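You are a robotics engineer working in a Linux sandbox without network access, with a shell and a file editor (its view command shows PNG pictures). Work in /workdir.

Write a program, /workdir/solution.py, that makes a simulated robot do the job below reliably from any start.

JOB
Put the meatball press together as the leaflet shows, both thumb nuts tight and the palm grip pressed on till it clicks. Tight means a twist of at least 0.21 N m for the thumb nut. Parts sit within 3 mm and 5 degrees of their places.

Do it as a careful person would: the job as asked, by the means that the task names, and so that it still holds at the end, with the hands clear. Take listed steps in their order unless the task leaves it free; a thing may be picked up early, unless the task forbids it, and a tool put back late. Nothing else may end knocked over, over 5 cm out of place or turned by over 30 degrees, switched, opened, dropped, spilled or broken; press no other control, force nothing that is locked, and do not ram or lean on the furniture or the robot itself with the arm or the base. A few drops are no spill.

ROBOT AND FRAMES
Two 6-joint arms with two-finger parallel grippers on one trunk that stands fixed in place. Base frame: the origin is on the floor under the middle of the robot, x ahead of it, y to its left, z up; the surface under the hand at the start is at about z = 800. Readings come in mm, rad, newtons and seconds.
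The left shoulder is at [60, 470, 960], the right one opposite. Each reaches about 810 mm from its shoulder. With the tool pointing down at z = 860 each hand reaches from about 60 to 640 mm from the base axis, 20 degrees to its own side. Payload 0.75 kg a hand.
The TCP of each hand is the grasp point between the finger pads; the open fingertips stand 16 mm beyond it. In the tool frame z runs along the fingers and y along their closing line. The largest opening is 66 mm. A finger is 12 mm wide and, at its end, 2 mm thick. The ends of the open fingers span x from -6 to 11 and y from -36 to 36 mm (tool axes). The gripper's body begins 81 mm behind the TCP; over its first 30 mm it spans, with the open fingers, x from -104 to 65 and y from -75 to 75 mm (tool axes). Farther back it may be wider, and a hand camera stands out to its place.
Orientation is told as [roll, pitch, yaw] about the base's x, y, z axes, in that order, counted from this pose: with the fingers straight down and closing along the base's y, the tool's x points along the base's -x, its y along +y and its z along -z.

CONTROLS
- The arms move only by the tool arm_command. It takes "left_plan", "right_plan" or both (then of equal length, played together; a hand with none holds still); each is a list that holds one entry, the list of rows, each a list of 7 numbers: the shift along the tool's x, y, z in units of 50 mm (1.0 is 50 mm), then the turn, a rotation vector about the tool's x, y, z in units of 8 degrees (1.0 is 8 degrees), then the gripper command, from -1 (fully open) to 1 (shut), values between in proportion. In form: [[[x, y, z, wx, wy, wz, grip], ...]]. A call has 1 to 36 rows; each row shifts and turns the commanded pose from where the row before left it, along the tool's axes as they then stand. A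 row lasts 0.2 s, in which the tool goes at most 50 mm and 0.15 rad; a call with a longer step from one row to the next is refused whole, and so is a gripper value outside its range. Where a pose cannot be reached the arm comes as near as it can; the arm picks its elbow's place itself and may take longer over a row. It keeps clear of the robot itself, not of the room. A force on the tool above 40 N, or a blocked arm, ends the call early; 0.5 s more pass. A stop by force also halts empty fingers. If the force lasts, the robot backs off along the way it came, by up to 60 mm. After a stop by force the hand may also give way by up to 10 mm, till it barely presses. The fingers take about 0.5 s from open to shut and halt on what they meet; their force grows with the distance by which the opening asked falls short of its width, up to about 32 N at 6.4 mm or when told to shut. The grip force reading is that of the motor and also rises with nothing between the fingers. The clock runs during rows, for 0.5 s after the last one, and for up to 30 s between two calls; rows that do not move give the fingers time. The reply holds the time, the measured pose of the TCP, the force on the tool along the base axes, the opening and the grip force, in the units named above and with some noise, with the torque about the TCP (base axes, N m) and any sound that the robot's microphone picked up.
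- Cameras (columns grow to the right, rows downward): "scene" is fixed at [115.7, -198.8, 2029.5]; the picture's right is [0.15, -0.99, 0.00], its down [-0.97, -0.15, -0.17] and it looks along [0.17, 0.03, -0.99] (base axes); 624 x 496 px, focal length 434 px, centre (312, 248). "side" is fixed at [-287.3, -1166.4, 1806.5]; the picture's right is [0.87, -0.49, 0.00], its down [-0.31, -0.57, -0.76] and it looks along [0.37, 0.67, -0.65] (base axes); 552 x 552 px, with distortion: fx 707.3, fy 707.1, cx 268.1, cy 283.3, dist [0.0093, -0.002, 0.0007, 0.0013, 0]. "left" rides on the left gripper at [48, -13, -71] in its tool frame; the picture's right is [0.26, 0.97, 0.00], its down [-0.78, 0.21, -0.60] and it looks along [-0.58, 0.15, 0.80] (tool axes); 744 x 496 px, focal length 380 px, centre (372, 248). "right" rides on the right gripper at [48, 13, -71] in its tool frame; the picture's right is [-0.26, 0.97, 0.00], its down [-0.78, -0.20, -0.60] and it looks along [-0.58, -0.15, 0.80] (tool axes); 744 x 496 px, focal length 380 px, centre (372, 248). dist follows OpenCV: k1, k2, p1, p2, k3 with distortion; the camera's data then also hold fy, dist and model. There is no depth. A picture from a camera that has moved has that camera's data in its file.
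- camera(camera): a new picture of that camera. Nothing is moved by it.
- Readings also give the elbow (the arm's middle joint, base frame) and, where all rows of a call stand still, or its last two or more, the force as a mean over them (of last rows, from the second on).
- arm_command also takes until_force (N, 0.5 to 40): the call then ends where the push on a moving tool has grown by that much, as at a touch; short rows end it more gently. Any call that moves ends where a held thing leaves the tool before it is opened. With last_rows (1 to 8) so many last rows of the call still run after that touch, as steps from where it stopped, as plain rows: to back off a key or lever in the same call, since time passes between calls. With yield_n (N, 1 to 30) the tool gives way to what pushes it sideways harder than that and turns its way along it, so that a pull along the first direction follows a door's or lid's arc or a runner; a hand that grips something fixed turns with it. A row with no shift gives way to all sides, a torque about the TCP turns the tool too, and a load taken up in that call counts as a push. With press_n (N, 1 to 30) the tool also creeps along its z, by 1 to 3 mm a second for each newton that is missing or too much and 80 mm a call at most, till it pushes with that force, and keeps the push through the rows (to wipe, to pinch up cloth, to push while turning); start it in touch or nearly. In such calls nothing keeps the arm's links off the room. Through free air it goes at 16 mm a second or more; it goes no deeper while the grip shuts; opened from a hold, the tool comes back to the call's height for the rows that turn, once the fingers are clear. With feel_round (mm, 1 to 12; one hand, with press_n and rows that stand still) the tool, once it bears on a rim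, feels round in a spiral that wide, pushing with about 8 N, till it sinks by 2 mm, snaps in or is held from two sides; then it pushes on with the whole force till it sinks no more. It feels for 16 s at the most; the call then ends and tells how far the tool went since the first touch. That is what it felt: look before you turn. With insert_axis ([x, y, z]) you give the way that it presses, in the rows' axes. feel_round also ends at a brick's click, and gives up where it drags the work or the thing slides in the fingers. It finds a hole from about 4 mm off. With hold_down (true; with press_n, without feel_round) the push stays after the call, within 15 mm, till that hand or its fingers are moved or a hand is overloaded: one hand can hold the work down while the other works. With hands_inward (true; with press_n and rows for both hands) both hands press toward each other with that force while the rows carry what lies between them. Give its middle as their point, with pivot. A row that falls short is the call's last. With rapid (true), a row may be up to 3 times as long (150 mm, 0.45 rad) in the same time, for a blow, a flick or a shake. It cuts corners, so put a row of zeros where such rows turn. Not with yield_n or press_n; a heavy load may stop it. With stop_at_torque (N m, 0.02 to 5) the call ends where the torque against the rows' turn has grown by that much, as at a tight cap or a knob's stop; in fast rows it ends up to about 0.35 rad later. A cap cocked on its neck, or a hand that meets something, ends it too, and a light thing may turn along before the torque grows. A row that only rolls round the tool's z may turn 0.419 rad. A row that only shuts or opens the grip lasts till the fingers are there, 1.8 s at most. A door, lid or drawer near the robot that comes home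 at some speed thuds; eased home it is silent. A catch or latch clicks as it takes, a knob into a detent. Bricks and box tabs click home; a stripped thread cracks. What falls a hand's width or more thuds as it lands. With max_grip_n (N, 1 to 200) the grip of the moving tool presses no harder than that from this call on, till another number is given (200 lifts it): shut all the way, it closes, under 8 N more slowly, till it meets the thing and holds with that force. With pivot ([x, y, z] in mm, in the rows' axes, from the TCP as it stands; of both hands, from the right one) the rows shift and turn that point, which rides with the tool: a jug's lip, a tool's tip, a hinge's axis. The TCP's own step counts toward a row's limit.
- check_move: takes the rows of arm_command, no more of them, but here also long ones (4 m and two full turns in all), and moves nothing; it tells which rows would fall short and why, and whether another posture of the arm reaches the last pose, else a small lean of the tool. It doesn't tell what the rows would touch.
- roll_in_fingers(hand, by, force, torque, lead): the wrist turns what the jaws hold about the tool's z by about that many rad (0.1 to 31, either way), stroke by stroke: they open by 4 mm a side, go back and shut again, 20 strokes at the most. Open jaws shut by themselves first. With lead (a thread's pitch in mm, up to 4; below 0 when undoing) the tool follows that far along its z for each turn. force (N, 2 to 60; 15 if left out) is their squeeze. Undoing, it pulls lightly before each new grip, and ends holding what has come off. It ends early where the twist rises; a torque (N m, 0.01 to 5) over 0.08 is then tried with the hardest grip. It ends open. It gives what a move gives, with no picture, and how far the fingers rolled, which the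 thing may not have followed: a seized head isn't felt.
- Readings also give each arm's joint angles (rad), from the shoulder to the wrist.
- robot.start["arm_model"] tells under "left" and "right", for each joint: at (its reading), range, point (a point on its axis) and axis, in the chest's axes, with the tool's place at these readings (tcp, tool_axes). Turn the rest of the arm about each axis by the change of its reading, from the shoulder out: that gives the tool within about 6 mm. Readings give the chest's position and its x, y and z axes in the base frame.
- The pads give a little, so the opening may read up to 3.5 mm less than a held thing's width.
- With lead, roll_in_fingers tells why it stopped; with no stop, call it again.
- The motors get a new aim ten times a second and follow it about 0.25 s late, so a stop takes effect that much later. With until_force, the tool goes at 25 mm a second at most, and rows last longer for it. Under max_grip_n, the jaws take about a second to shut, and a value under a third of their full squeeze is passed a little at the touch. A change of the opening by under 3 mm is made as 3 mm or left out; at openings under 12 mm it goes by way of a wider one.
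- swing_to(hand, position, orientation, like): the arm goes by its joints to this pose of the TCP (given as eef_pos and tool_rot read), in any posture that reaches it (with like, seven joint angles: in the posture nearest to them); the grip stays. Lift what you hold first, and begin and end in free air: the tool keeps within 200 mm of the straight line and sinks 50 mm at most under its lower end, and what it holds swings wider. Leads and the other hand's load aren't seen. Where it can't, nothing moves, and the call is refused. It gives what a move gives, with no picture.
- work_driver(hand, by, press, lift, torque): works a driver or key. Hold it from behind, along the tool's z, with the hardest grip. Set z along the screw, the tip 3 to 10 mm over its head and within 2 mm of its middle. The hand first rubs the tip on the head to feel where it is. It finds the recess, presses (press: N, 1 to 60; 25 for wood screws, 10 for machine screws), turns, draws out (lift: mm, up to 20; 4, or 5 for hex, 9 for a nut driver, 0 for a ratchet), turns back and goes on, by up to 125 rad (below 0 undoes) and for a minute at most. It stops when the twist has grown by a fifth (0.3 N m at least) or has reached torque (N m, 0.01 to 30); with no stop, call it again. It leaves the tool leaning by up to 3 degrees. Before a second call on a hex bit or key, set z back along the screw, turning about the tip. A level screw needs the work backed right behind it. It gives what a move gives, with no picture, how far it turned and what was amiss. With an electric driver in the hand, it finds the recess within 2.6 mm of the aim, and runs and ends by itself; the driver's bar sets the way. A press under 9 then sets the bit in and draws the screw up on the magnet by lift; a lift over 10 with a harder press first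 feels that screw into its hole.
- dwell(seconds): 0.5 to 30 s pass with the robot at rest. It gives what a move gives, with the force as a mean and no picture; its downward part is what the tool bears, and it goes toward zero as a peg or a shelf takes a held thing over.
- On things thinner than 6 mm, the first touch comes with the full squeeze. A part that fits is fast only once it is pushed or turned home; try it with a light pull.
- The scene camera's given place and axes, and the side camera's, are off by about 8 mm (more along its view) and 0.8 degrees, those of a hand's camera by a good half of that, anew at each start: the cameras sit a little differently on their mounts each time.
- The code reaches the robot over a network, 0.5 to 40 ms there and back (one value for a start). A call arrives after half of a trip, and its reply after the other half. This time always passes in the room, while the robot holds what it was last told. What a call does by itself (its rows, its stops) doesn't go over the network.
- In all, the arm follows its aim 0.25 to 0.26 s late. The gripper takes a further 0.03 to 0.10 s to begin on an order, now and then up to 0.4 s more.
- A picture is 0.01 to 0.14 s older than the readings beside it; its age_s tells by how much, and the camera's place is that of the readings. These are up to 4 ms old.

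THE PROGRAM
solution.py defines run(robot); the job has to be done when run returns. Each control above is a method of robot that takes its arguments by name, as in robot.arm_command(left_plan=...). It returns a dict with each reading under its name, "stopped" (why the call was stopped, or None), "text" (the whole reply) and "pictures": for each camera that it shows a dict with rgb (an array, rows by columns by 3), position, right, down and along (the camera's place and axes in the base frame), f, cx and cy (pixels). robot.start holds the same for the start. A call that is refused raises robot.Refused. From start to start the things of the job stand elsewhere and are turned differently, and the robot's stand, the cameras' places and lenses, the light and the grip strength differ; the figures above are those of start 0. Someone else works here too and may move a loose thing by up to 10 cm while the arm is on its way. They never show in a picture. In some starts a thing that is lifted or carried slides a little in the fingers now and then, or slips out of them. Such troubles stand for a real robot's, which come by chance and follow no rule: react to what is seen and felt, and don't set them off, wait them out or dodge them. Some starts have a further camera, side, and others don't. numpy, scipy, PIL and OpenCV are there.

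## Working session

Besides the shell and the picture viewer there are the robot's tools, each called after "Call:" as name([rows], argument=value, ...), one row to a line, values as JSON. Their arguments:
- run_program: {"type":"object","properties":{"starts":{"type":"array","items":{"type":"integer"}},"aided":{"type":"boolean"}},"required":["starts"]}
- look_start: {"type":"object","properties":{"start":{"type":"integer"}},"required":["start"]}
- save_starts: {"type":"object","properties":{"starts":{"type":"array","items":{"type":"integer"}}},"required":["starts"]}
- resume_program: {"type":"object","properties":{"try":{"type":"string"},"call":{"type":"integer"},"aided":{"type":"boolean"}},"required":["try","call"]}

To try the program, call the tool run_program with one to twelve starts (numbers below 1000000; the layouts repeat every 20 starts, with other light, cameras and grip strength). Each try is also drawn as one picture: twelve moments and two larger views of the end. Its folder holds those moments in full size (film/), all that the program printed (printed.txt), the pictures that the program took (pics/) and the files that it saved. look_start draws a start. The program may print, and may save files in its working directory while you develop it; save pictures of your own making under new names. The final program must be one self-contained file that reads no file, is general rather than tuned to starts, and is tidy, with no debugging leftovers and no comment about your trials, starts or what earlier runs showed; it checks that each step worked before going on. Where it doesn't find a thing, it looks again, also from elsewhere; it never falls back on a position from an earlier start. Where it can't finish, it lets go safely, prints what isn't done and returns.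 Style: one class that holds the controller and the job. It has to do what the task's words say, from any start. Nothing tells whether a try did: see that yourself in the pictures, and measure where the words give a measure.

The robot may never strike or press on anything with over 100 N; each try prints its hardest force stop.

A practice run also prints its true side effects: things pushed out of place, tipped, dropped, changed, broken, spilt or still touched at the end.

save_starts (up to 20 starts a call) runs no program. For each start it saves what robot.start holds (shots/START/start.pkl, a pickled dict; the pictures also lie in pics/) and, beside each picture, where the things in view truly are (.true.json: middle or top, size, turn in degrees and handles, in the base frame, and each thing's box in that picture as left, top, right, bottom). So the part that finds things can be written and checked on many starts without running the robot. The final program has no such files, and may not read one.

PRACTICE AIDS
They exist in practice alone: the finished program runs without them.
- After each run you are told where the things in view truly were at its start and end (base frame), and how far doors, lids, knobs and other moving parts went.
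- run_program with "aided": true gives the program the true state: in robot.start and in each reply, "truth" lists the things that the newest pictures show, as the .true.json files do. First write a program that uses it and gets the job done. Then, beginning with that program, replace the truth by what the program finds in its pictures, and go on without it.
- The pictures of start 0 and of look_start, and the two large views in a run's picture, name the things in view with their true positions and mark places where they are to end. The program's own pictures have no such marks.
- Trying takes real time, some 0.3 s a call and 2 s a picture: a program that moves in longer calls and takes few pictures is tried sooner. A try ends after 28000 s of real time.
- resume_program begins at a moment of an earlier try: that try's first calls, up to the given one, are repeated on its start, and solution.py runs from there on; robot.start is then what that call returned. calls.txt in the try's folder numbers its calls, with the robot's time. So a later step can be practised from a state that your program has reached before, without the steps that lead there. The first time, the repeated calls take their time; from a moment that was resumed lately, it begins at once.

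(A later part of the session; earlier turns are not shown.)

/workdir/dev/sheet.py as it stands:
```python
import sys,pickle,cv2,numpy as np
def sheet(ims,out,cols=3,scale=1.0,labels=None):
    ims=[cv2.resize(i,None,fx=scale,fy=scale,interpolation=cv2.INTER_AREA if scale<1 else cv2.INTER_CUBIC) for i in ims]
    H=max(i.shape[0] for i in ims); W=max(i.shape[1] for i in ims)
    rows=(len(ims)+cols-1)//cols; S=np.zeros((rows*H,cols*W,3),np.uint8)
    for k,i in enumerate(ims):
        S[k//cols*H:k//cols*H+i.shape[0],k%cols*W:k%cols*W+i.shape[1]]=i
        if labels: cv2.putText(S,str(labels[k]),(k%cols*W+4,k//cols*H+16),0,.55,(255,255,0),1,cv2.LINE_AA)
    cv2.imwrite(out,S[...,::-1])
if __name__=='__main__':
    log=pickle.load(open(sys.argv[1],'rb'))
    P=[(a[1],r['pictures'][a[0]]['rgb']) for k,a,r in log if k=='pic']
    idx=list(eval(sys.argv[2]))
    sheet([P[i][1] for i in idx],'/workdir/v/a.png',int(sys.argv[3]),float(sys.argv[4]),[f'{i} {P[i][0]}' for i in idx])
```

```bash
cd /workdir/dev; cat src/10_class.py src/20_motion.py src/30_plan.py src/35_views.py src/99_tail.py
```

```text
class PressAssembler:
    """The controller for both arms and the job that they do."""

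    class Trouble(Exception):
        """A step that did not work."""

    def __init__(self, robot):
        self.robot = robot
        self.reply = robot.start
        self.rng = np.random.default_rng(0)
        self.spread = np.zeros((0, 0))
        self.arm = {hand: Record(errors=np.zeros(len(ARM_SPREAD)), slot=self.new_unknowns(ARM_SPREAD), goal=self.joints(hand),
                                 last_seen=self.joints(hand), slack=np.zeros(6), friction=FRICTION.copy(), opening=FULL_OPENING,
                                 held=None, eye=self.nominal_eye(hand)) for hand in HANDS}
        self.parts = []
        self.surveyed = False
        self.board = self.base = None

    # ------------------------------------------------------------ readings and kinematics

    def joints(self, hand):
        """The joint angles as read, refined by the finer reading of the tool's pose."""
        angles = np.delete(self.reply[hand + '_joint angles'], 2) * READING_SIGN[hand]
        origins, frames = links(angles)
        axes = frames[range(6), :, JOINT_AXIS]
        slope = np.cross(axes, origins[6] - origins[:6]).T
        miss = self.reply[hand + '_eef_pos'] - SHOULDER[hand] - origins[6]
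        return angles + np.linalg.solve(slope.T @ slope + np.eye(6) * 250**2, slope.T @ miss)

    def nominal_eye(self, hand):
        """The given pose of a hand's camera in its tool frame."""
        picture = self.reply['pictures'][hand]
        origins, frames = links(self.joints(hand))
        axes = Rotation.from_matrix(np.c_[picture['right'], picture['down'], picture['along']]).as_matrix()
        return (picture['position'] - SHOULDER[hand] - origins[6]) @ frames[5], frames[5].T @ axes

    def tool_pose(self, hand, angles=None, errors=None):
        """Where the tool truly is at these readings."""
        angles = self.joints(hand) if angles is None else angles
        errors = self.arm[hand].errors if errors is None else errors
        origins, frames = links(angles + errors[..., OFFSET] + errors[..., PLAY] + errors[..., FLEX] * weight_torques(angles)[0])
        return onto((SHOULDER[hand] + errors[..., STAND], turn(errors[..., LEAN])), (origins[..., 6, :], frames[..., 5, :, :]))

    def eye_pose(self, hand, angles=None, errors=None):
        """Where a hand's camera truly is at these readings."""
        errors = self.arm[hand].errors if errors is None else errors
        return onto(self.tool_pose(hand, angles, errors), twisted(self.arm[hand].eye, errors[..., MOUNT]))

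    def readings_for(self, hand, position, axes):
        """The readings at which the tool truly has this pose; NaN beyond the joints' ranges."""
        errors = self.arm[hand].errors
        lean = turn(errors[LEAN])
        angles = joint_angles((position - SHOULDER[hand] - errors[STAND]) @ lean, lean.T @ axes) - errors[OFFSET] - errors[PLAY]
        angles = angles - errors[FLEX] * weight_torques(angles)[0]
        return np.where(((angles > JOINT_LOW) & (angles < JOINT_HIGH)).all(-1, keepdims=True), angles, np.nan)

    def width(self, hand):
        return self.reply[hand + '_grip_width']

    # ------------------------------------------------------------ moving

    def aims(self, hand, path):
        """The poses to command, from the present one on, so that the joints go through path despite sag and friction."""
        arm = self.arm[hand]
        path = np.vstack([arm.goal, path])
        slack = [arm.slack]
        for step in np.diff(path, axis=0):
            slack.append(np.clip(slack[-1] + step / 6e-4, -1, 1))
        own, carried = weight_torques(path, arm.held.kind.mass if arm.held else 0.)
        origins, frames = links(path + arm.friction * slack - SAG * own - GIVE * carried)
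        return origins[:, 6], frames[:, 5], slack

    def follow(self, hand, path, openings=None, touching=False, **options):
        """Plays one row for each set of joint angles. Unless touching, the next move counts from the readings."""
        arm = self.arm[hand]
        path = np.array(path, float)
        if np.isnan(path).any():
            raise self.Trouble(f'a place is out of the {hand} arm\'s reach')
        openings = [arm.opening] * len(path) if openings is None else openings
        positions, axes, slack = self.aims(hand, path)
        back = np.swapaxes(axes[:-1], 1, 2)
        rows = np.c_[apply(back, np.diff(positions, axis=0)) / 50, turn_vector(back @ axes[1:]) / np.radians(8),
                     np.clip(1 - 2 * np.array(openings) / FULL_OPENING, -1, 1)]
        for first in range(0, len(rows), 36):
            last = min(first + 36, len(rows))
            self.reply = self.robot.arm_command(**{hand + '_plan': [rows[first:last].tolist()]}, **options)
            arm.goal, arm.slack, arm.opening = path[last - 1], slack[last], openings[last - 1]
            if self.reply['stopped']:
                arm.goal, arm.slack = self.joints(hand), np.zeros(6)
                return False
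        if not touching:
            arm.goal = self.joints(hand)
        return True

    def sweep(self, hand, start, end, speed=32., rate=.085):
        """Rows along a straight line in joint space, with at most speed (mm) and rate (rad) a row."""
        origins, frames = links(start + np.linspace(0, 1, 9)[:, None] * (end - start))
        shift = np.linalg.norm(np.diff(origins[:, 6], axis=0), axis=1).max() * 8
        twist = np.linalg.norm(turn_vector(np.swapaxes(frames[:-1, 5], 1, 2) @ frames[1:, 5]), axis=1).max() * 8
        count = int(1 + max(shift / speed, twist / rate, np.abs(end - start).max() / .15))
        return start + eased(count)[:, None] * (end - start)

    def line(self, hand, start, end, speed=10., rate=.05):
        """Rows that take the tool straight from one pose to another."""
        twist = turn_vector(end[1] @ start[1].T)
        t = eased(int(1 + max(np.linalg.norm(end[0] - start[0]) / speed, np.linalg.norm(twist) / rate)))[:, None]
        return self.readings_for(hand, start[0] + t * (end[0] - start[0]), turn(t * twist) @ start[1])

    def slide(self, hand, pose, speed=10., touching=False, **options):
        """Moves the tool straight to a pose."""
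        path = self.line(hand, self.tool_pose(hand, self.arm[hand].goal), pose, speed)
        return self.follow(hand, np.vstack([path, path[-1]]), touching=touching, **options)

    def settle(self, hand, pose, points=((0, 0, 0),), across=.5, along=1.5, tries=8):
        """Corrects the tool's pose until these points (tool frame) are in place, level and in height."""
        arm, points = self.arm[hand], np.array(points, float)
        target = self.readings_for(hand, *pose)
        for _ in range(tries):
            position, axes = self.tool_pose(hand)
            miss = position - pose[0] + points @ (axes - pose[1]).T
            if np.hypot(*miss.T[:2]).max() < across and np.abs(miss[:, 2]).max() < along:
                return True
            before, slack = self.joints(hand), arm.slack
            path = self.sweep(hand, arm.goal, target, 10.)
            self.follow(hand, np.vstack([path, target]))
            short = (target - self.joints(hand)) * arm.slack
            reversed_ = (slack * arm.slack < -.9) & (np.abs(target - before) > 2e-3)
            arm.friction = np.clip(arm.friction + .15 * short * reversed_ * [0, 1, 1, 0, 0, 0], .6 * FRICTION, 1.5 * FRICTION)
        return False

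    def grip(self, hand, opening, rows=2, **options):
        """Sets the fingers' opening with the arm at rest."""
        return self.follow(hand, [self.arm[hand].goal] * rows, [opening] * rows, touching=True, **options)

    # ------------------------------------------------------------ keeping clear

    def balls(self, hand, angles, opening, hold=None):
        """Centres (for each set of readings) and radii of balls that cover an arm, with a part that it holds."""
        local = hand_balls(hand, opening)
        if hold:
            cover = thing_balls(hold.kind)
            local = np.vstack([local, np.c_[hold.pose[0] + cover[:, :3] @ hold.pose[1].T, cover[:, 3]]])
        position, axes = self.tool_pose(hand, angles)
        origins = SHOULDER[hand] + links(angles)[0]
        t = np.linspace(0, 1, 8)[:, None]
        limbs = [origins[:, 2:3] + t * (origins[:, 4:5] - origins[:, 2:3]), origins[:, :1] + t[4:] * (origins[:, 2:3] - origins[:, :1])]
        centres = np.concatenate([position[:, None] + local[:, :3] @ np.swapaxes(axes, 1, 2), *limbs], 1)
        return centres.astype(np.float32), np.r_[local[:, 3], [45] * 12].astype(np.float32)

    def obstacles(self, skip=()):
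        """Pairs of a pose and the pieces that stand there."""
        found = [((np.zeros(3), np.eye(3)), ROBOT_STAND), (self.board.pose, SURROUNDINGS + [UNSEEN_PARTS] * (not self.surveyed)),
                 (onto(self.board.pose, (LEAFLET_FOOT, spin(1, LEAFLET_LEAN))), [LEAFLET])]
        return found + [(item.pose, solids(item.kind)) for item in [self.base] + self.parts
                        if not item.hand and not any(item is other for other in skip)]

    def clearance(self, hand, angles, opening, hold=None, skip=(), other_arm=True):
        """The least gap (counted up to 30 mm) between an arm and everything else, for each set of readings."""
        gaps = np.full(len(angles), -100.)
        reached = ~np.isnan(angles).any(1)
        if not reached.any():
            return gaps
        centres, radii = self.balls(hand, angles[reached], opening, hold)
        groups = [np.arange(len(radii) - 12), np.arange(len(radii) - 12, len(radii))]
        least = np.full(len(centres), 30.)
        for group in groups:
            middle = centres[:, group].mean(1)
            span = (np.linalg.norm(centres[:, group] - middle[:, None], axis=2) + radii[group]).max() + 30
            for (position, axes), pieces in self.obstacles(skip):
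                for piece in pieces:
                    if piece.centre[2] > 700 and group is groups[1]:
                        continue
                    near = (distance_to(piece, (middle - position) @ axes) < span) & (least > 0)
                    if near.any():
                        points = (centres[near][:, group] - position.astype(np.float32)) @ axes.astype(np.float32)
                        least[near] = np.minimum(least[near], (distance_to(piece, points) - radii[group]).min(1))
        if other_arm:
            other = self.arm[OTHER[hand]]
            theirs, sizes = self.balls(OTHER[hand], self.joints(OTHER[hand])[None], other.opening, other.held)
            apart = np.linalg.norm(centres[:, ::-3, None] - theirs[0, ::-3], axis=3) - radii[::-3, None] - sizes[::-3]
            least = np.minimum(least, apart.min((1, 2)) - 20)
        folded = (angles[reached, 4] > 1.65) & (np.abs(angles[reached, 5]) > 1.9)
        gaps[reached] = np.where(folded, -100, least)
        return gaps

    def route(self, hand, goal, opening):
        """The corners of a short way through joint space that keeps clear of everything."""
        arm = self.arm[hand]
        start = arm.goal
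        ends = self.clearance(hand, np.array([start, goal]), opening, arm.held)
        weights = np.array([500, 450, 350, 120, 180, 60])
        lift = np.array([0, -1, .15, 0, .5, 0])
        ways = [[start, goal]]
        for first in (0, .1, .2, .3, .45, .6):
            for second in (0, .1, .2, .3, .45, .6):
                ways.append([start, start + first * lift, goal + second * lift, goal])
        for _ in range(120):
            stray = self.rng.normal(0, [.15, .15, .25, .3, .3, .3], (2, 6)) + self.rng.uniform(0, .7, (2, 1)) * lift
            ways.append([start, start + self.rng.uniform(0, .4) * (goal - start) + stray[0],
                         goal + self.rng.uniform(0, .4) * (start - goal) + stray[1], goal])
        ways = [np.clip(way, np.minimum(JOINT_LOW, start), np.maximum(JOINT_HIGH, start)) for way in ways]
        lengths = [np.linalg.norm(np.diff(way, axis=0) * weights, axis=1) for way in ways]
        best, best_gap = None, -np.inf
        for index in np.argsort([length.sum() for length in lengths]):
            marks = np.r_[0, np.cumsum(lengths[index] + 1e-6)]
            along = np.linspace(0, marks[-1], int(3 + marks[-1] / 16))
            samples = np.stack([np.interp(along, marks, column) for column in ways[index].T], 1)
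            wanted = np.minimum(22, np.minimum(ends[0] - 2 + along / 6, ends[1] - 2 + (marks[-1] - along) / 6))
            for stride in (5, 1):
                gap = (self.clearance(hand, samples[::stride], opening, arm.held) - wanted[::stride]).min()
                if gap < max(best_gap, -14):
                    break
            else:
                best, best_gap = ways[index], gap
                if gap >= 0:
                    break
        if best is None:
            raise self.Trouble(f'the {hand} arm has no free way')
        return best

    def travel(self, hand, goal, opening=None):
        """Takes an arm through free air to the given readings."""
        arm = self.arm[hand]
        if np.isnan(goal).any():
            raise self.Trouble(f'a place is out of the {hand} arm\'s reach')
        opening = arm.opening if opening is None else opening
        corners = self.route(hand, goal, max(opening, self.width(hand)))
        pace = (22., .07) if arm.held else (32., .085)
        path = [self.sweep(hand, a, b, *pace) for a, b in zip(corners, corners[1:]) if np.abs(b - a).max() > 1e-6]
        path = np.vstack([*path, goal, goal])
        if not self.follow(hand, path, [opening] * len(path)):
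            raise self.Trouble(f'the {hand} arm was stopped on its way: {self.reply["stopped"]}')

    # ------------------------------------------------------------ choosing grips

    @staticmethod
    def grip_poses(sort, heading, tilt, roll):
        """Tool poses in a part's axes that put the pads on it, the fingertips no deeper than the part allows."""
        axes = attitude(heading, tilt, roll)
        corners = np.array([[-1.5, 0, 16], [8.3, 0, 16]])
        lowest = corners[np.argmin((axes @ corners.T)[..., 2, :], -1)]
        pad = np.array([3.3, 0, 6])
        drop = -apply(axes, lowest - pad)[..., 2]
        share = np.clip((sort.grip_at - sort.tip_floor) / drop, 0, 1)[..., None]
        return UP * sort.grip_at - apply(axes, lowest + share * (pad - lowest) + [0, sort.offset, 0]), axes

    def rate_poses(self, hand, stages, skip, other_arm=False):
        """The cost of each of a set of tool paths, given as stages of (positions, axes, opening)."""
        gap, cost = np.full(len(stages[0][0]), 12.), 0
        for position, axes, opening in stages:
            angles = self.readings_for(hand, position, axes)
            angles[gap < 0] = np.nan
            gap = np.minimum(gap, self.clearance(hand, angles, opening, skip=skip, other_arm=other_arm))
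            room = np.minimum(angles - JOINT_LOW, JOINT_HIGH - angles)
            cost = np.maximum(cost, (np.maximum(.3 - room, 0)**2).sum(1) * 40 + .3 * angles[:, 3]**2 + .1 * angles[:, 5]**2)
        return np.where(gap > -2, cost + 12 / (np.maximum(gap, 0) + .5), np.inf)

    def rate_picks(self, hand, part, grips):
        """The cost of taking a part with each of these grips."""
        position, axes = onto(part.pose, grips)
        wide = min(part.kind.width + 14, FULL_OPENING)
        stages = [(position - back * axes[..., 2], axes, wide) for back in (0, 15, 30, APPROACH)]
        return self.rate_poses(hand, stages + [(position + UP * rise, axes, part.kind.width) for rise in (20, 45)], [part])

    def rate_placings(self, hand, part, seat, grips):
        """The cost of lowering a part onto its seat with each of these grips, and of leaving it there."""
        position, axes = onto(self.seat_pose(seat), grips)
        loose = min(part.kind.width + 9, FULL_OPENING)
        stages = [(position + UP * rise, axes, part.kind.width) for rise in np.linspace(seat.drop + 14, 0, 5)[:-1]]
        return self.rate_poses(hand, [(position - back * axes[..., 2], axes, loose) for back in (0, 20, 45)] + stages, [part])

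    def seat_pose(self, seat):
        return onto(self.base.pose, (np.array([0, seat.y, seat.z]), np.eye(3)))

    def choose_grip(self, parts, seats, hands=HANDS):
        """The best way to take one of these parts to one of these seats."""
        sort = parts[0].kind
        headings = np.arange(-180, 180, 10) if sort.headings is None else np.r_[sort.headings, np.add(sort.headings, 180)]
        tilts = np.arange(10, 71, 5)
        roll, tilt, heading = (np.radians(grid.ravel()) for grid in np.meshgrid((0, 180), tilts, headings, indexing='ij'))
        grips = self.grip_poses(sort, heading, tilt, roll)
        liking = ((np.degrees(tilt) - sort.tilt) / 12)**2 + roll / np.pi
        best = Record(cost=np.inf)
        for hand in hands:
            picks = [self.rate_picks(hand, part, grips) for part in parts]
            for seat in seats if np.isfinite(picks).any() else ():
                placing = self.rate_placings(hand, parts[0], seat, grips)
                if sort.headings is None:
                    placing = np.repeat(placing.reshape(-1, len(headings)).min(1), len(headings))
                else:
                    placing = np.repeat(placing.reshape(-1, 2, len(sort.headings)).min(1, keepdims=True), 2, 1).ravel()
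                for part, picking in zip(parts, picks):
                    cost = picking + placing + liking
                    i = np.argmin(cost)
                    if cost[i] < best.cost:
                        best = Record(cost=cost[i], hand=hand, part=part, seat=seat, grip=(grips[0][i], grips[1][i]),
                                      style=np.degrees([heading[i], tilt[i], roll[i]]))
        return best

    # ------------------------------------------------------------ choosing views

    def viewpoint(self, hand, target, distance, slope, bearing=None, best_roll=0., skip=()):
        """Readings at which a hand's camera has a free view of target, from about that far and that steeply (degrees)."""
        arm = self.arm[hand]
        if bearing is None:
            bearing = np.arctan2(*(target - SHOULDER[hand])[1::-1])
        swing, dip, far, roll = (grid.ravel() for grid in np.meshgrid(
            np.radians(np.arange(-90, 91, 15)), np.radians(np.clip(slope + np.array([-24, -12, 0, 12, 24]), 0, 90)),
            distance * np.array([.85, 1, 1.25, 1.6]), np.radians(np.arange(-120, 121, 30))))
        sight = attitude(bearing + swing, np.pi / 2 - dip, roll)
        axes = sight @ spin(1, .36) @ spin(0, .14 * SIDE[hand])
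        eyes = target - sight[..., 2] * far[:, None]
        angles = self.readings_for(hand, eyes - axes @ arm.eye[0], axes)
        room = np.minimum(angles - JOINT_LOW, JOINT_HIGH - angles)
        cost = ((swing / .6)**2 + ((np.degrees(dip) - slope) / 15)**2 + (np.log(far / distance) / .25)**2 + (roll - best_roll)**2
                + (np.maximum(.3 - room, 0)**2).sum(1) * 30 + .15 * ((angles - arm.goal)**2).sum(1))
        order = np.argsort(cost)[:min(np.isfinite(cost).sum(), 400)]
        order = order[self.clearance(hand, angles[order], FULL_OPENING) > 16][:60]
        if not len(order):
            return None
        rays = target + (eyes[order] - target)[:, None] * np.linspace(.12, 1, 30)[:, None]
        other = self.arm[OTHER[hand]]
        centres, radii = self.balls(OTHER[hand], self.joints(OTHER[hand])[None], other.opening)
        gap = (np.linalg.norm(rays[:, :, None] - centres[0, ::2], axis=3) - radii[::2]).min((1, 2))
        for (position, frame), pieces in self.obstacles(skip)[2:]:
            for piece in pieces:
                gap = np.minimum(gap, distance_to(piece, (rays - position) @ frame).min(1) + 12 * (piece.half[0] < 6))
        return angles[order[np.argmin(cost[order] + np.clip(15 - gap, 0, 20) / 4)]]

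    def park(self, hand):
        """Draws an arm back, up and to its own side."""
        rest = self.readings_for(hand, SHOULDER[hand] + [190, -60 * SIDE[hand], 190], attitude(-.3 * SIDE[hand], .3))
        if np.abs(self.arm[hand].goal - rest).max() > .08:
            self.travel(hand, rest)


def run(robot):
    PressAssembler(robot).work()
```

```bash
cd /workdir/dev; cat src/40_belief.py; cat replay.py t_det.py exp_s.py
```

```text
    # ------------------------------------------------------------ what is known, and how well

    def new_unknowns(self, spreads):
        """Adds unknowns to the common covariance and tells where they are in it."""
        first = len(self.spread)
        self.spread = np.pad(self.spread, (0, len(spreads)))
        self.spread[first:, first:] = np.diag(np.square(spreads))
        return slice(first, len(self.spread))

    def new_thing(self, sort, pose, spreads):
        """A thing; while a hand holds it, its pose is counted in that hand's tool frame."""
        return Record(kind=sort, pose=pose, slot=self.new_unknowns(spreads), hand=None, fitted=False)

    def pose_of(self, item):
        return onto(self.tool_pose(item.hand), item.pose) if item.hand else item.pose

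    def reset(self, item, pose, spreads, follows=None):
        """Gives a thing a new pose, known up to these spreads beyond what is unknown of the thing that it follows."""
        item.pose = pose
        step = np.eye(len(self.spread))
        step[item.slot] = 0
        if follows:
            step[item.slot, follows.slot] = carry(pose[0] - follows.pose[0])
        self.spread = step @ self.spread @ step.T
        self.loosen([item], spreads)

    def loosen(self, items, spreads, about=None):
        """Allows for these things having moved together by about that much."""
        about = items[0].pose[0] if about is None else about
        effect = np.zeros((len(self.spread), 6))
        for item in items:
            effect[item.slot] = carry(item.pose[0] - about) * spreads
        self.spread += effect @ effect.T

    def forget_play(self, hand, angles):
        """What was learnt about the joints' play holds less, the farther they have moved since."""
        arm = self.arm[hand]
        keep = np.exp(-.03 - np.linalg.norm(angles - arm.last_seen) / .25)
        index = np.r_[arm.slot][PLAY]
        arm.errors[PLAY] *= keep
        self.spread[index] *= keep
        self.spread[:, index] *= keep
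        self.spread[index, index] += (1 - keep**2) * ARM_SPREAD[PLAY]**2
        arm.last_seen = angles

    def arm_slopes(self, hand, pose_at, about, angles=None):
        """How a pose on an arm twists about a point with each unknown."""
        arm = self.arm[hand]
        steps = np.diag(ARM_SPREAD * 1e-3)
        positions, axes = pose_at(hand, angles, arm.errors + np.vstack([0 * ARM_SPREAD, steps]))
        slopes = np.zeros((6, len(self.spread)))
        slopes[:, arm.slot] = np.c_[positions[1:] - positions[0], turn_vector(axes[1:] @ axes[0].T)].T / steps.diagonal()
        return carry(about - positions[0]) @ slopes

    def thing_slopes(self, item):
        """How a thing twists with each unknown."""
        slopes, axes = np.zeros((6, len(self.spread))), np.eye(3)
        if item.hand:
            slopes, axes = self.arm_slopes(item.hand, self.tool_pose, self.pose_of(item)[0]), self.tool_pose(item.hand)[1]
        slopes[:, item.slot] = np.kron(np.eye(2), axes)
        return slopes

    def correct(self, slopes, prior, fit, final=True):
        """Takes a fitted twist, which depends on the unknowns by these slopes, into all that is known."""
        gain = np.linalg.solve(prior, slopes @ self.spread).T
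        change = gain @ fit.twist
        for arm in self.arm.values():
            arm.errors = arm.errors + change[arm.slot]
        for item in [self.board, self.base] + self.parts:
            item.pose = twisted(item.pose, change[item.slot])
        if final:
            self.spread -= gain @ (prior - fit.spread) @ gain.T
            self.spread = (self.spread + self.spread.T) / 2

    # ------------------------------------------------------------ looking

    def blockers(self, item=None):
        """The pieces that may hide a thing, with their poses."""
        return [([piece for piece in other.kind.shape if piece.hides], self.pose_of(other))
                for other in [self.base] + self.parts if other is not item]

    def view_from(self, hand):
        """A new picture from a hand, with the readings that go with it."""
        view = prepare(self.robot.camera(camera=hand)['pictures'][hand])
        view.hand, view.angles, view.opening = hand, self.joints(hand), self.width(hand)
        centres, radii = self.balls(OTHER[hand], self.joints(OTHER[hand])[None], self.width(OTHER[hand]))
        view.balls = np.c_[centres[0], radii]
        return view

    def observe_fingers(self, views):
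        """Finds from a hand's own fingertips how its camera is mounted."""
        hand, origin = views[0].hand, (np.zeros(3), np.eye(3))
        for final in (False, True)[len(views) == 1:]:
            mount = twisted(self.arm[hand].eye, self.arm[hand].errors[MOUNT])
            slopes = np.zeros((6, len(self.spread)))
            slopes[:, self.arm[hand].slot][:, MOUNT] = -carry(-mount[0])
            prior = slopes @ self.spread @ slopes.T + FIT_FLOOR
            own = [Record(**{**vars(view), 'eye': mount, 'balls': view.balls[:0]}) for view in views]
            fit = best_alignment(own, finger_outline, origin, prior, (), self.rng)
            if fit.quality > .4 and fit.surprise < 40:
                self.correct(slopes, prior, fit, final)
        return fit

    def cover_fingers(self, view):
        """Rules out the part of a view that the hand's own fingers take up."""
        mount = twisted(self.arm[view.hand].eye, self.arm[view.hand].errors[MOUNT])
        covered = np.zeros(view.free.shape, np.uint8)
        for side in (-1, 1):
            corners = np.array([(x, side * (view.opening / 2 + y), z) for z, x0, x1, y0, y1 in FINGER[:5]
                                for x, y in ((x0, y0), (x1, y0), (x0, y1), (x1 - .25 * (y1 - y0), y1))])
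            cv2.fillConvexPoly(covered, cv2.convexHull(project(view, corners, mount).astype(np.int32)), 1)
        view.free &= cv2.dilate(covered, np.ones((7, 7), np.uint8)) == 0

    def observe(self, view, item):
        """Fits a thing to a view. A good fit corrects all that is known."""
        for last in (False, False, True):
            view.eye, pose = self.eye_pose(view.hand, view.angles), self.pose_of(item)
            if not in_view(view, pose[0] + pose[1][:, 2] * item.kind.height / 2, np.hypot(item.kind.radius, item.kind.height / 2)):
                return Record(good=False, quality=0., count=0., support=0., surprise=0.)
            slopes = self.thing_slopes(item) - self.arm_slopes(view.hand, self.eye_pose, pose[0], view.angles)
            prior = slopes @ self.spread @ slopes.T + FIT_FLOOR
            fit = best_alignment([view], partial(outline, item.kind), pose, prior, self.blockers(item), self.rng)
            fit.good = fit.quality > .3 and fit.support > 4 + 2 * min(fit.blur, 12) and fit.surprise < 45
            final = last or not fit.good or item is not self.base or np.linalg.norm(fit.twist * [1, 1, 1, 300, 300, 300]) < 10
            if fit.good:
                self.correct(slopes, prior, fit, final)
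            if final:
                view.eye = self.eye_pose(view.hand, view.angles)
                return fit

    def look(self, hand, *wanted):
        """Takes a picture and fits the base, the board, the parts nearby and at last the wanted things to it."""
        view = self.view_from(hand)
        if not self.arm[hand].held:
            view.fingers = self.observe_fingers([view])
        self.cover_fingers(view)
        for each in HANDS:
            self.forget_play(each, self.joints(each))
        eye = self.eye_pose(hand)[0]
        others = [part for part in self.parts if not part.hand and not any(part is item for item in wanted)
                  and np.linalg.norm(part.pose[0] - eye) < 330]
        for item in [self.base, self.board] + others + list(wanted):
            item.fit = self.observe(view, item)
        return view

    # ------------------------------------------------------------ finding things

    def likely_places(self, sort, views, low, high):
        """The resting poses within a stretch of the board at which the views suit a part best."""
        step = np.clip(sort.radius / 7, 2.5, 6)
        cell = 22 * step
        yaws = [0.] if sort.round else np.arange(0, np.pi, 1.3 * step / sort.radius)
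        square = np.stack(np.meshgrid(*[np.arange(0, cell - 1, step)] * 2), -1).reshape(-1, 2)
        found = []
        for corner in product(np.arange(low[0], high[0], cell), np.arange(low[1], high[1], cell)):
            middle = onto(self.board.pose, (np.r_[np.add(corner, cell / 2), sort.height], np.eye(3)))[0]
            seeing = [view for view in views if in_view(view, middle, cell / 3) and np.linalg.norm(view.eye[0] - middle) < 480 + cell / 2]
            for yaw in yaws if seeing else ():
                poses = onto(self.board.pose, resting_poses(sort, corner + square, yaw))
                total, shown = np.sum([contrast(view, sort, poses, .6 * step) for view in seeing], 0)
                scores = total / (shown + .5)
                found += [(scores[i], poses[0][i], poses[1][i]) for i in np.argsort(-scores)[:12]]
        places = []
        for score, position, axes in sorted(found, key=lambda entry: -entry[0]):
            if score > .1 and len(places) < 7 and all(np.linalg.norm(position - other[0]) > .7 * sort.radius for other in places):
                places.append((position, axes))
        return places

    def candidates(self, sort, views, low, high):
        """Fits of a sort of part to the views, wherever it may stand within a stretch of the board."""
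        fits = []
        for pose in self.likely_places(sort, views, low, high):
            lean = .01 + .07 * (pose[1][2, 2] < .999 or not sort.round or abs(pose[0][2] - self.base.pose[0][2]) > 1)
            prior = np.diag([*[2 + sort.radius / 25] * 2, 30 * lean, lean, lean, .05])**2
            near = [view for view in views if np.linalg.norm(view.eye[0] - pose[0]) < 520]
            fit = best_alignment(near, partial(outline, sort), pose, prior, self.blockers(), self.rng)
            if fit.count:
                fit.kind, fit.pose, fit.merit = sort, twisted(pose, fit.twist), fit.support / (fit.count + 20) - fit.surprise / 300
                fits.append(fit)
        return fits

    def overlaps(self, sort, pose):
        """Whether a part at this pose would share its room with a known thing."""
        cover = thing_balls(sort)
        centres = pose[0] + cover[:, :3] @ pose[1].T
        return any((distance_to(piece, (centres - item.pose[0]) @ item.pose[1]) < .4 * cover[:, 3]).any()
                   for item in [self.base] + self.parts if not item.hand for piece in solids(item.kind))

    def find(self, sorts, views, low=(-140, -450), high=(160, 450)):
        """Adds the parts of these sorts (one entry for each part) that the views show, and returns the sorts not found."""
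        for view in views:
            view.eye = self.eye_pose(view.hand, view.angles)
        missing = list(sorts)
        fits = [fit for sort in {sort.name: sort for sort in sorts}.values() for fit in self.candidates(sort, views, low, high)]
        self.last_fits = fits
        for fit in sorted(fits, key=lambda fit: -fit.merit):
            same = [i for i, sort in enumerate(missing) if sort is fit.kind]
            if same and fit.merit > .3 and not self.overlaps(fit.kind, fit.pose):
                missing.pop(same[0])
                self.parts.append(self.new_thing(fit.kind, fit.pose, np.sqrt(fit.spread.diagonal()) + [1, 1, .2, 0, 0, .005]))
        return missing

    def study(self, views):
        """Learns from the first views how the arms truly stand, and where the base and the board are."""
        for hand in HANDS:
            self.observe_fingers([view for view in views if view.hand == hand])
        for view in views:
            self.cover_fingers(view)
            self.forget_play(view.hand, view.angles)
            view.fits = [self.observe(view, item) for item in (self.base, self.board)]
import pickle,time,sys
from press import *
from sheet import sheet
np.set_printoptions(precision=2,suppress=True,linewidth=200,sign=' ')
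KINDS={'catch cup':CUP,'short spacer':SHORT_SPACER,'cradle plate':CRADLE,'brass die':DIE,'seal ring':RING,'press barrel':BARREL,'press plunger':PLUNGER,'long spacer':LONG_SPACER,'bridge bar':BRIDGE,'thumb nut':NUT,'palm grip':PALM_GRIP}
def load(run): return pickle.load(open(f'/workdir/runs/{run}/log.pkl','rb'))
def draw(rgb,view,fits,scale=1):
    im=cv2.resize((255*(rgb/255.)**.75).astype(np.uint8),None,fx=scale,fy=scale,interpolation=cv2.INTER_CUBIC)
    c,_=cv2.findContours(cv2.resize(view.free.astype(np.uint8),im.shape[1::-1],interpolation=0),cv2.RETR_LIST,cv2.CHAIN_APPROX_NONE); cv2.drawContours(im,c,-1,(120,0,120),1)
    for f in fits:
        if hasattr(f,'edges'):
            for u,w in zip(f.edges.pixels,f.shares):
                cv2.circle(im,tuple((((u+.5)*scale-.5)*16).astype(int)),16,((0,255,0) if w>.2 else (255,0,255)) if getattr(f,'good',1) else (255,128,0),-1,cv2.LINE_AA,4)
    return im
def survey(run,verbose=True,ims=None):
    log=load(run); fake=Record(start=log[0][2]); b=PressAssembler(fake); T=log[0][2]['truth']
    c=np.array([t for t in T if t['name']=='press base'][0]['centre'][:2]); rng=np.random.default_rng(1)
    e=rng.normal(0,12,2); yaw=spin(2,rng.normal(0,.012))
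    b.board=b.new_thing(BOARD,(np.r_[c+e,800],yaw),[3,3,.05,1e-4,1e-4,.005]); b.base=b.new_thing(BASE,(np.r_[c+e+rng.normal(0,2,2),809],yaw),[3,3,.1,3e-4,3e-4,.02])
    b.loosen([b.board,b.base],[14,14,0,0,0,.014]); views=[]
    for k,a,r in log:
        if k=='arm_command': b.reply=r
        if k=='camera' and a['camera']!='scene' and len(views)<NV:
            fake.camera=lambda camera:r; h=a['camera']; v=b.view_from(h); views.append(v); v.rgb=r['pictures'][h]['rgb']
    b.study(views)
    return b,views,c,log
NV=12
ALL=[CUP,SHORT_SPACER,SHORT_SPACER,CRADLE,DIE,RING,BARREL,PLUNGER,LONG_SPACER,LONG_SPACER,BRIDGE,NUT,NUT,PALM_GRIP]
def centre(k,pose): return pose[0]+pose[1][:,2]*k.height/2
from replay import *
for run in sys.argv[1:]:
    t0=time.time(); b,views,c,log=survey(run); t1=time.time(); miss=b.find(ALL,views); T=[t for t in log[0][2]['truth'] if t['name'] in KINDS]
    print(run,f'{t1-t0:.1f}s {time.time()-t1:.1f}s','dy %.1f'%(b.base.pose[0]-b.board.pose[0])[1],'missing',[m.name for m in miss],'sur',' '.join(f'{f.surprise:.0f}{"" if f.good or f.count<15 else "!"}' for v in views for f in v.fits))
    loc=lambda k,pose:(centre(k,pose)-b.base.pose[0])@b.base.pose[1]+[*c,809]
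    out=[]
    for k in {k.name:k for k in ALL}.values():
        tr=[t for t in T if KINDS[t['name']] is k]; F=[f for f in b.last_fits if f.kind is k]; s=k.name[:2]+k.name.split()[-1][:2]
        for t in tr:
            f=min(F,key=lambda f:np.linalg.norm(loc(k,f.pose)-t['centre']),default=None); d=loc(k,f.pose)-t['centre'] if f else np.full(3,99)
            tilt=np.degrees(np.arccos(f.pose[1][2,2])) if f else 0
            s+=f' {f.merit*100:.0f}({d[0]:.0f},{d[1]:.0f},{d[2]:.0f}{f",t{tilt:.0f}/"+str(t["tilt"]) if tilt>2 or t["tilt"] else ""})'.replace('-0','0') if np.linalg.norm(d)<12 else ' NONE'
        bad=[f.merit for f in F if all(np.linalg.norm(loc(k,f.pose)-t['centre'])>12 for t in tr)]
        out.append(s+f' x{max(bad,default=0)*100:.0f}')
    print('   ',' | '.join(out),flush=True)
from exp_a import *
from kfit import CAMP,camR
# board x, board y (to own side), distance, slope, swing of the bearing, roll, opening
SURVEY=[(0,10,330,55,0,0,66),(0,60,270,45,.5,.6,30),(60,170,300,60,-.4,-.6,66),(-40,200,300,75,0,0,12),(60,320,300,55,.5,.5,66),(-30,340,290,70,-.3,-.5,66)]
ENV=kind('unknown',[block((-135,165),(-440,440),(0,125))])
def plan(b,h):
    s=SIDE[h]
    for x,y,d,sl,sw,ro,op in SURVEY:
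        tgt=b.board.position+[x,y*s,20]; be=np.arctan2(*(tgt-SHOULDER[h])[1::-1])
        yield b.viewpoint(h,tgt,d,sl,be+sw*s,ro*s,skip=b.things),op,tgt
@guarded
def run(robot):
    b=Dev(robot); from_truth(b,robot.start['truth']); b.things=[thing(ENV,b.board.position)]
    b.park('left'); b.park('right'); robot.camera(camera='scene')
    for h in HANDS:
        for q,op,tgt in plan(b,h):
            if q is None: print('none'); continue
            b.travel(h,q,op); b.pic(h,'survey')
        b.park(h)
if __name__=='__main__':
  for s in (0,3,4,5):
    b=Dev(Record(start=pickle.load(open(f'/workdir/shots/{s}/start.pkl','rb')))); from_truth(b,truth(s)); b.things=[thing(ENV,b.board.position)]
    for h in HANDS:
        o=OTHER[h]; rest=b.readings_for(o, SHOULDER[o] + [190, -60 * SIDE[o], 190], attitude(-.3 * SIDE[o], .3)); J=b.joints
        b.joints=lambda k,J=J:(rest if k==o else J(k))
        t0=time.time()
        for q,op,tgt in plan(b,h):
            c,R=b.eye_pose(h,q); d=tgt-c
            print(s,h,q,round(np.linalg.norm(d)),round(np.degrees(np.arcsin(-d[2]/np.linalg.norm(d)))),f'{time.time()-t0:.1f}'); b.arm[h].goal=q
        b.joints=J
```

```bash
cd /workdir/dev; cat devbot.py exp_b.py exp_n.py exp_p.py exp_q.py build.py pr.py
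```

```text
import pickle,time,sys,traceback
from press import *
np.set_printoptions(precision=2,suppress=True,linewidth=200,sign=' ')
class Tap:
    """logs every call"""
    def __init__(s,robot): s.r=robot; s.start=robot.start; s.Refused=robot.Refused; s.log=[('start',{},robot.start)]; s.truth={}; s.note(robot.start)
    def note(s,r):
        if r.get('truth'): s.seen=r['truth']
    def __getattr__(s,k):
        def f(**a):
            r=getattr(s.r,k)(**a); s.log.append((k,a,r)); s.note(r)
            if r.get('stopped'): print(f'  #{len(s.log)-1} STOPPED',r['stopped'])
            extra=[l for l in r.get('text','').split('\n') if not l.startswith(('left','right','chest','time','stops so','stopped in'))] if k!='camera' else []
            if extra: print(f'  #{len(s.log)-1} TEXT',extra)
            return r
        return f
    def save(s): pickle.dump(s.log,open('log.pkl','wb'))
CAL8={'left':dict(off=[3.6,1.7,-3.6,-9.5,-19.4,36.7],cam=[-.8,-1.1,7.9],camr=[3.5,4,6],base=[-5.1,.4,-.4],baser=[-1.3,-.8,.6]),
 'right':dict(off=[1.6,-2.6,11.4,-12.1,12.9,47.5],cam=[.3,-1.8,11.5],camr=[1.7,2.2,7.4],base=[5,1.6,.9],baser=[-1.7,-6.4,.3])}
def cal8(b):
    for h in HANDS:
        o=CAL8[h]; b.arm[h].errors[:18]=np.r_[np.array(o['off'])/1e3,o['base'],np.array(o['baser'])/1e3,o['cam'],np.array(o['camr'])/1e3]
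def guarded(f):
    def run(robot):
        t=Tap(robot)
        try: f(t)
        except Exception: traceback.print_exc(file=sys.stdout)
        t.save()
    return run
KINDS={'catch cup':CUP,'short spacer':SHORT_SPACER,'cradle plate':CRADLE,'brass die':DIE,'seal ring':RING,'press barrel':BARREL,'press plunger':PLUNGER,'long spacer':LONG_SPACER,'bridge bar':BRIDGE,'thumb nut':NUT,'palm grip':PALM_GRIP}
def from_truth(b,truth):
    b.things=[]
    base=[t for t in truth if t['name']=='press base'][0]['centre']
    b.base=thing(BASE,[*base[:2],809]); b.board=thing(BOARD,[*base[:2],800])
    for t in truth:
        if t['name'] in KINDS:
            k=KINDS[t['name']]; R=spin(2,np.radians(t['yaw']+90) if k.headings else 0); c=np.array(t['centre'],float)
            if t['tilt']: R=spin(1,np.radians(t['tilt'])*np.sign(c[0]-base[0]))@R; p=c-R[:,2]*k.height/2
            else: p=[*c[:2],t['foot_top_z'][0]]
            b.things.append(thing(k,p,R))
def seat(k,y,z,top): return Record(kind=k,y=y,z=z,drop=top-z)
SEATS=[[seat(CUP,0,20,26.5)],[seat(SHORT_SPACER,y,20,187) for y in POSTS],[seat(CRADLE,0,72,187)],[seat(DIE,0,80,87)],[seat(RING,0,95,107)],[seat(BARREL,0,100,107)],
  [seat(PLUNGER,0,107,158)],[seat(LONG_SPACER,y,80,187) for y in POSTS],[seat(BRIDGE,0,159,214.5)],[seat(NUT,y,169,187) for y in POSTS],[seat(PALM_GRIP,0,200,214.5)]]
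import io,os,press
def _kinds(): return {k:v for k,v in vars(press).items() if isinstance(v,Record) and hasattr(v,'shape') and hasattr(v,'mass')}
class _P(pickle.Pickler):
    def persistent_id(s,o):
        if isinstance(o,Record) and hasattr(o,'mass'):
            for k,v in _kinds().items():
                if v is o: return k
class _U(pickle.Unpickler):
    def persistent_load(s,k): return _kinds()[k]
def checkpoint(b,tag='',**extra):
    n=getattr(b,'call0',0)+len(b.robot.log)-1
    with open(f'state_{n}.pkl','wb') as f: _P(f).dump(({k:v for k,v in b.__dict__.items() if k not in('robot','reply')},extra))
    print(f'[checkpoint {n} {tag}]')
def restore(cls,robot,run,n):
    d,extra=_U(open(f'/workdir/runs/{run}/state_{n}.pkl','rb')).load()
    b=cls.__new__(cls); b.__dict__.update(d); b.robot=robot; b.reply=robot.start; b.call0=n
    return b,Record(**extra)
from exp_a import *
class Dev2(Dev):
    def take(s,g):
        for n in range(3):
            Dev.take(s,g)
            if s.width(g.hand)>3: return
            print('LOST'); a=s.arm[g.hand]; a.held=a.hold=None; s.grip(g.hand,66,3)
            p,R=s.tool_pose(g.hand); s.slide(g.hand,(p-45*R[:,2]+3*UP,R),8)
            r=s.pic(g.hand,'lost'); t=s.true(r,g.part.kind,g.part.position); print(t); g.part.position[:2]=t[0][:2]+s.base.position[:2]
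        raise s.Trouble('lost')
    def hover(s,g,hover=8):
        h,k=g.hand,g.part.kind; arm=s.arm[h]; o=OTHER[h]
        g.pose=pose=s.placing(g); at=lambda z:(pose[0]+z*UP,pose[1])
        s.travel(h,s.readings_for(h,*at(g.seat.drop+14)))
        tgt=s.seat_pose(g.seat)[0]+UP*(g.seat.drop+10); q=s.viewpoint(o,tgt,190,25,skip=[s.base])
        if q is not None: s.travel(o,q,66)
        foot=[arm.hold.position]; s.settle(h,at(g.seat.drop+hover),foot,.7); s.say(h,'hover',at(g.seat.drop+hover))
        r=s.pic(o,'watch '+k.name); print('  true',s.true(r,k,tgt))
        s.pic(h,'hover '+k.name)
    def wiggle(s,g,z0,z1,radius,n):
        h=g.hand; t=np.arange(1,n+1); a=t*2*np.pi/7; rad=radius*np.minimum(1,np.minimum(t/4,(n-t)/3))
        P=g.pose[0]+np.c_[rad*np.cos(a),rad*np.sin(a),z0+(z1-z0)*np.minimum(t/(n-3),1)]
        s.follow(h,s.readings_for(h,P,np.broadcast_to(g.pose[1],(n,3,3))),touching=True)
        s.say(h,f'wiggled {radius} to {z1:.0f}',(g.pose[0]+z1*UP,g.pose[1])); return s.tool_pose(h)[0][2]-g.pose[0][2]
    def lower(s,g):
        h,k=g.hand,g.part.kind; pose=g.pose; at=lambda z:(pose[0]+z*UP,pose[1])
        z0=g.seat.drop+5; z=max(g.seat.drop-14,-5)
        for radius in (1.2,2.5,4):
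            now=s.wiggle(g,z0,z,radius,22); z0=z
            if now<max(g.seat.drop-7,2.5): break
        else: s.pic(OTHER[h],'blocked'); print('BLOCKED'); 
        if z>-5: s.slide(h,at(-5),8,touching=True); s.say(h,'down',pose)
    def release(s,g):
        h,k=g.hand,g.part.kind; arm=s.arm[h]; o=OTHER[h]
        print('foot at',onto(s.tool_pose(h),pose_of(arm.hold))[0]-s.base.position)
        arm.goal=s.joints(h) if 0 else arm.goal
        p,R=s.tool_pose(h); s.slide(h,(p+.5*UP,R),touching=True)
        s.grip(h,min(k.width+9,66),3); arm.held=arm.hold=None; s.say(h,'open',g.pose)
        g.part.position,g.part.axes=s.seat_pose(g.seat); g.part.fitted=True
        p,R=s.tool_pose(h); s.slide(h,(p-45*R[:,2]+3*UP,R),8)
        r=s.pic(o,'done '+k.name); print('  true',s.true(r,k,g.part.position),[(t['centre'],t['yaw']) for t in r['truth'] if t['name']=='press base'])
    def step(s,seats):
        seats=list(seats)
        while seats:
            checkpoint(s,seats[0].kind.name)
            g=s.choose_grip([t for t in s.things if t.kind is seats[0].kind and not t.fitted],seats)
            print('==',g.part.kind.name,g.hand,g.style,g.seat.y,round(g.cost,1))
            s.take(g); s.hover(g); checkpoint(s,'hover',g=g); s.lower(g); s.release(g); seats=[x for x in seats if x is not g.seat]
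@guarded
def run(robot):
    b=Dev2(robot); cal8(b); from_truth(b,truth(8))
    b.park('left'); b.park('right')
    for seats in SEATS[:3]: b.step(seats)
    checkpoint(b,'end')
from exp_b import *
class Dev3(Dev2):
    def nutpose(s,y,z,heading,tilt=35):
        heading=np.radians(heading); z=np.broadcast_to(z,heading.shape)
        p,R=s.grip_poses(NUT,heading,np.full(heading.shape,np.radians(tilt)),np.zeros(heading.shape))
        return p+s.base.position+np.stack([0*z,0*z+y,z],-1),R
    def arc(s,h,y,z0,z1,a0,a1,rate=6.,**k):
        t=eased(int(abs(a1-a0)/rate)+1); t=np.r_[t,1]
        return s.follow(h,s.readings_for(h,*s.nutpose(y,z0+t*(z1-z0),a0+t*(a1-a0))),touching=True,**k)
    def nut(s,h,y):
        return s.true(s.reply,NUT,s.base.position+[0,y,180]),[(t['centre'][:2],t['yaw']) for t in s.reply['truth'] if t['name']=='press base']
    def sayn(s,h,tag,y,z,a):
        p,R=s.nutpose(y,np.array(z),np.array(a)); s.say(h,tag,(p,R))
def probe(b,h,y,z,tag,first=False,top=110.):
    arm=b.arm[h]; print('--',tag)
    if not first:
        b.settle(h,b.nutpose(y,np.array(z),np.array(top)),across=.8,along=1); b.grip(h,0,4)
    print('   start',b.nut(h,y)[0][3],b.tool_pose(h)[0]-b.nutpose(y,np.array(z),np.array(top))[0])
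    for a in np.arange(top,top-110,-3):
        b.arc(h,y,z,z,a,a-3); M=b.reply[h+'_moment']; p,R=b.nutpose(y,np.array(z),np.array(a-3)); P,Q=b.tool_pose(h)
        print('     ',a-3,b.nut(h,y)[0][3],M[2],P-p,turn_vector(Q@R.T)*1e3)
        if M[2]>.40: break
    b.grip(h,42,2); b.arc(h,y,z,z,a-3,top); arm.goal=b.joints(h); print('   end',b.nut(h,y))
@guarded
def run(robot):
    b,e=restore(Dev3,robot,'021_start8',410); h='right'; y=-62; z=169.5
    probe(b,h,y,z,'first',True)
    robot.dwell(seconds=30); robot.dwell(seconds=30)
    probe(b,h,y,z,'after 60 s')
    R=attitude(np.radians(-70),np.radians(35)); p=b.base.position+[0,32,169]-R@[8.3,0,16]
    b.slide(h,(b.tool_pose(h)[0]-40*b.tool_pose(h)[1][:,2],b.tool_pose(h)[1])); b.park(h)
    b.slide('left',(b.tool_pose('left')[0]+20*UP,b.tool_pose('left')[1])); b.travel('left',b.readings_for('left',p+25*UP,R),0); b.slide('left',(p-8*UP,R),3,touching=True); b.say('left','pressing',(p,R))
    b.slide('left',(p+40*UP,R)); b.park('left')
    p,R=b.nutpose(y,np.array(z),np.array(110.)); b.travel(h,b.readings_for(h,p-40*R[:,2],R)); b.slide(h,(p,R))
    probe(b,h,y,z,'after pressing the bridge')
    checkpoint(b,'end')
from exp_n import *
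def tighten(b,h,y):
    arm=b.arm[h]; top=110. if h=='right' else 10.; z=176.
    p,R=b.nutpose(y,np.array(z),np.array(top)); b.travel(h,b.readings_for(h,p-40*R[:,2],R),42); b.slide(h,(p,R))
    for n in range(24):
        b.settle(h,b.nutpose(y,np.array(z),np.array(top)),across=.8,along=1); b.grip(h,0,4)
        out=[]; z1=max(z-.42,169.3)
        A=np.linspace(top,top-120,5 if z>170.5 else 13)
        for a0,a1 in zip(A,A[1:]):
            b.arc(h,y,z,z1,a0,a1); out.append(b.reply[h+'_moment'][2])
            if out[-1]>.42: break
        print(n,z,out,b.nut(h,y))
        z=z1; b.grip(h,42,2)
        if out[-1]>.42: break
        b.arc(h,y,z,z,a1,top); arm.goal=b.joints(h)
    arm.goal=b.joints(h); p,R=b.tool_pose(h); b.slide(h,(p-40*R[:,2],R))
@guarded
def run(robot):
    b,e=restore(Dev3,robot,'024_start8',461); h='right'; g=e.g
    g.pose=(g.pose[0]+[1,-2.5,0],g.pose[1])
    b.settle(h,(g.pose[0]+16*UP,g.pose[1]),[b.arm[h].hold.position],.5); print(b.nut(h,62))
    b.wiggle(g,16,-4,1.2,22); print(b.nut(h,62))
    b.release(g); checkpoint(b,'released',g=g)
    b.park('right'); tighten(b,'left',62); checkpoint(b,'tight')
from exp_n import *
@guarded
def run(robot):
    b,e=restore(Dev3,robot,'025_start8',671)
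    b.base.position[:2]=[349.3,13.5]
    g=b.choose_grip([t for t in b.things if t.kind is PALM_GRIP],[seat(PALM_GRIP,0,200,214.5)]); print(g.hand,g.style,g.cost)
    b.take(g); h=g.hand
    b.hover(g,5); checkpoint(b,'hover',g=g)
    pg=lambda: print('   grip',b.true(b.reply,PALM_GRIP,b.base.position),'plunger',b.true(b.reply,PLUNGER,b.base.position),b.nut(h,62)[1])
    b.wiggle(g,19,5,1.2,22); pg(); b.pic(OTHER[h],'in'); checkpoint(b,'in',g=g)
    for z in np.arange(3,-30,-2.):
        pose=(g.pose[0]+z*UP,g.pose[1]); ok=b.slide(h,pose,2,touching=True); b.say(h,f'z {z}',pose); pg()
        if not ok or 'click' in b.reply['text']: break
    b.pic(OTHER[h],'pressed'); checkpoint(b,'pressed',g=g)
import glob,sys
def build():
    t=''.join(open(f).read() for f in sorted(glob.glob('/workdir/dev/src/*.py')))
    open('/workdir/dev/press.py','w').write(t); return t
if __name__=='__main__':
    t=build()
    if len(sys.argv)>1 and sys.argv[1]=='final': open('/workdir/solution.py','w').write(t)
    elif len(sys.argv)>1: open('/workdir/solution.py','w').write(f"import sys\nsys.path.insert(0,'/workdir/dev')\nfrom {sys.argv[1]} import run\n")
import sys,re
t=open(f'/workdir/runs/{sys.argv[1]}/printed.txt').read().replace('array','').replace('.00','').replace('\n      nut',' nut')
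t=re.sub(r'\[ +','[',t); t=re.sub(r'(?<=\S)  +',' ',t)
print('\n'.join(l[:200] for l in t.split('\n') if 'TEXT' not in l or 'heard' in l))
```

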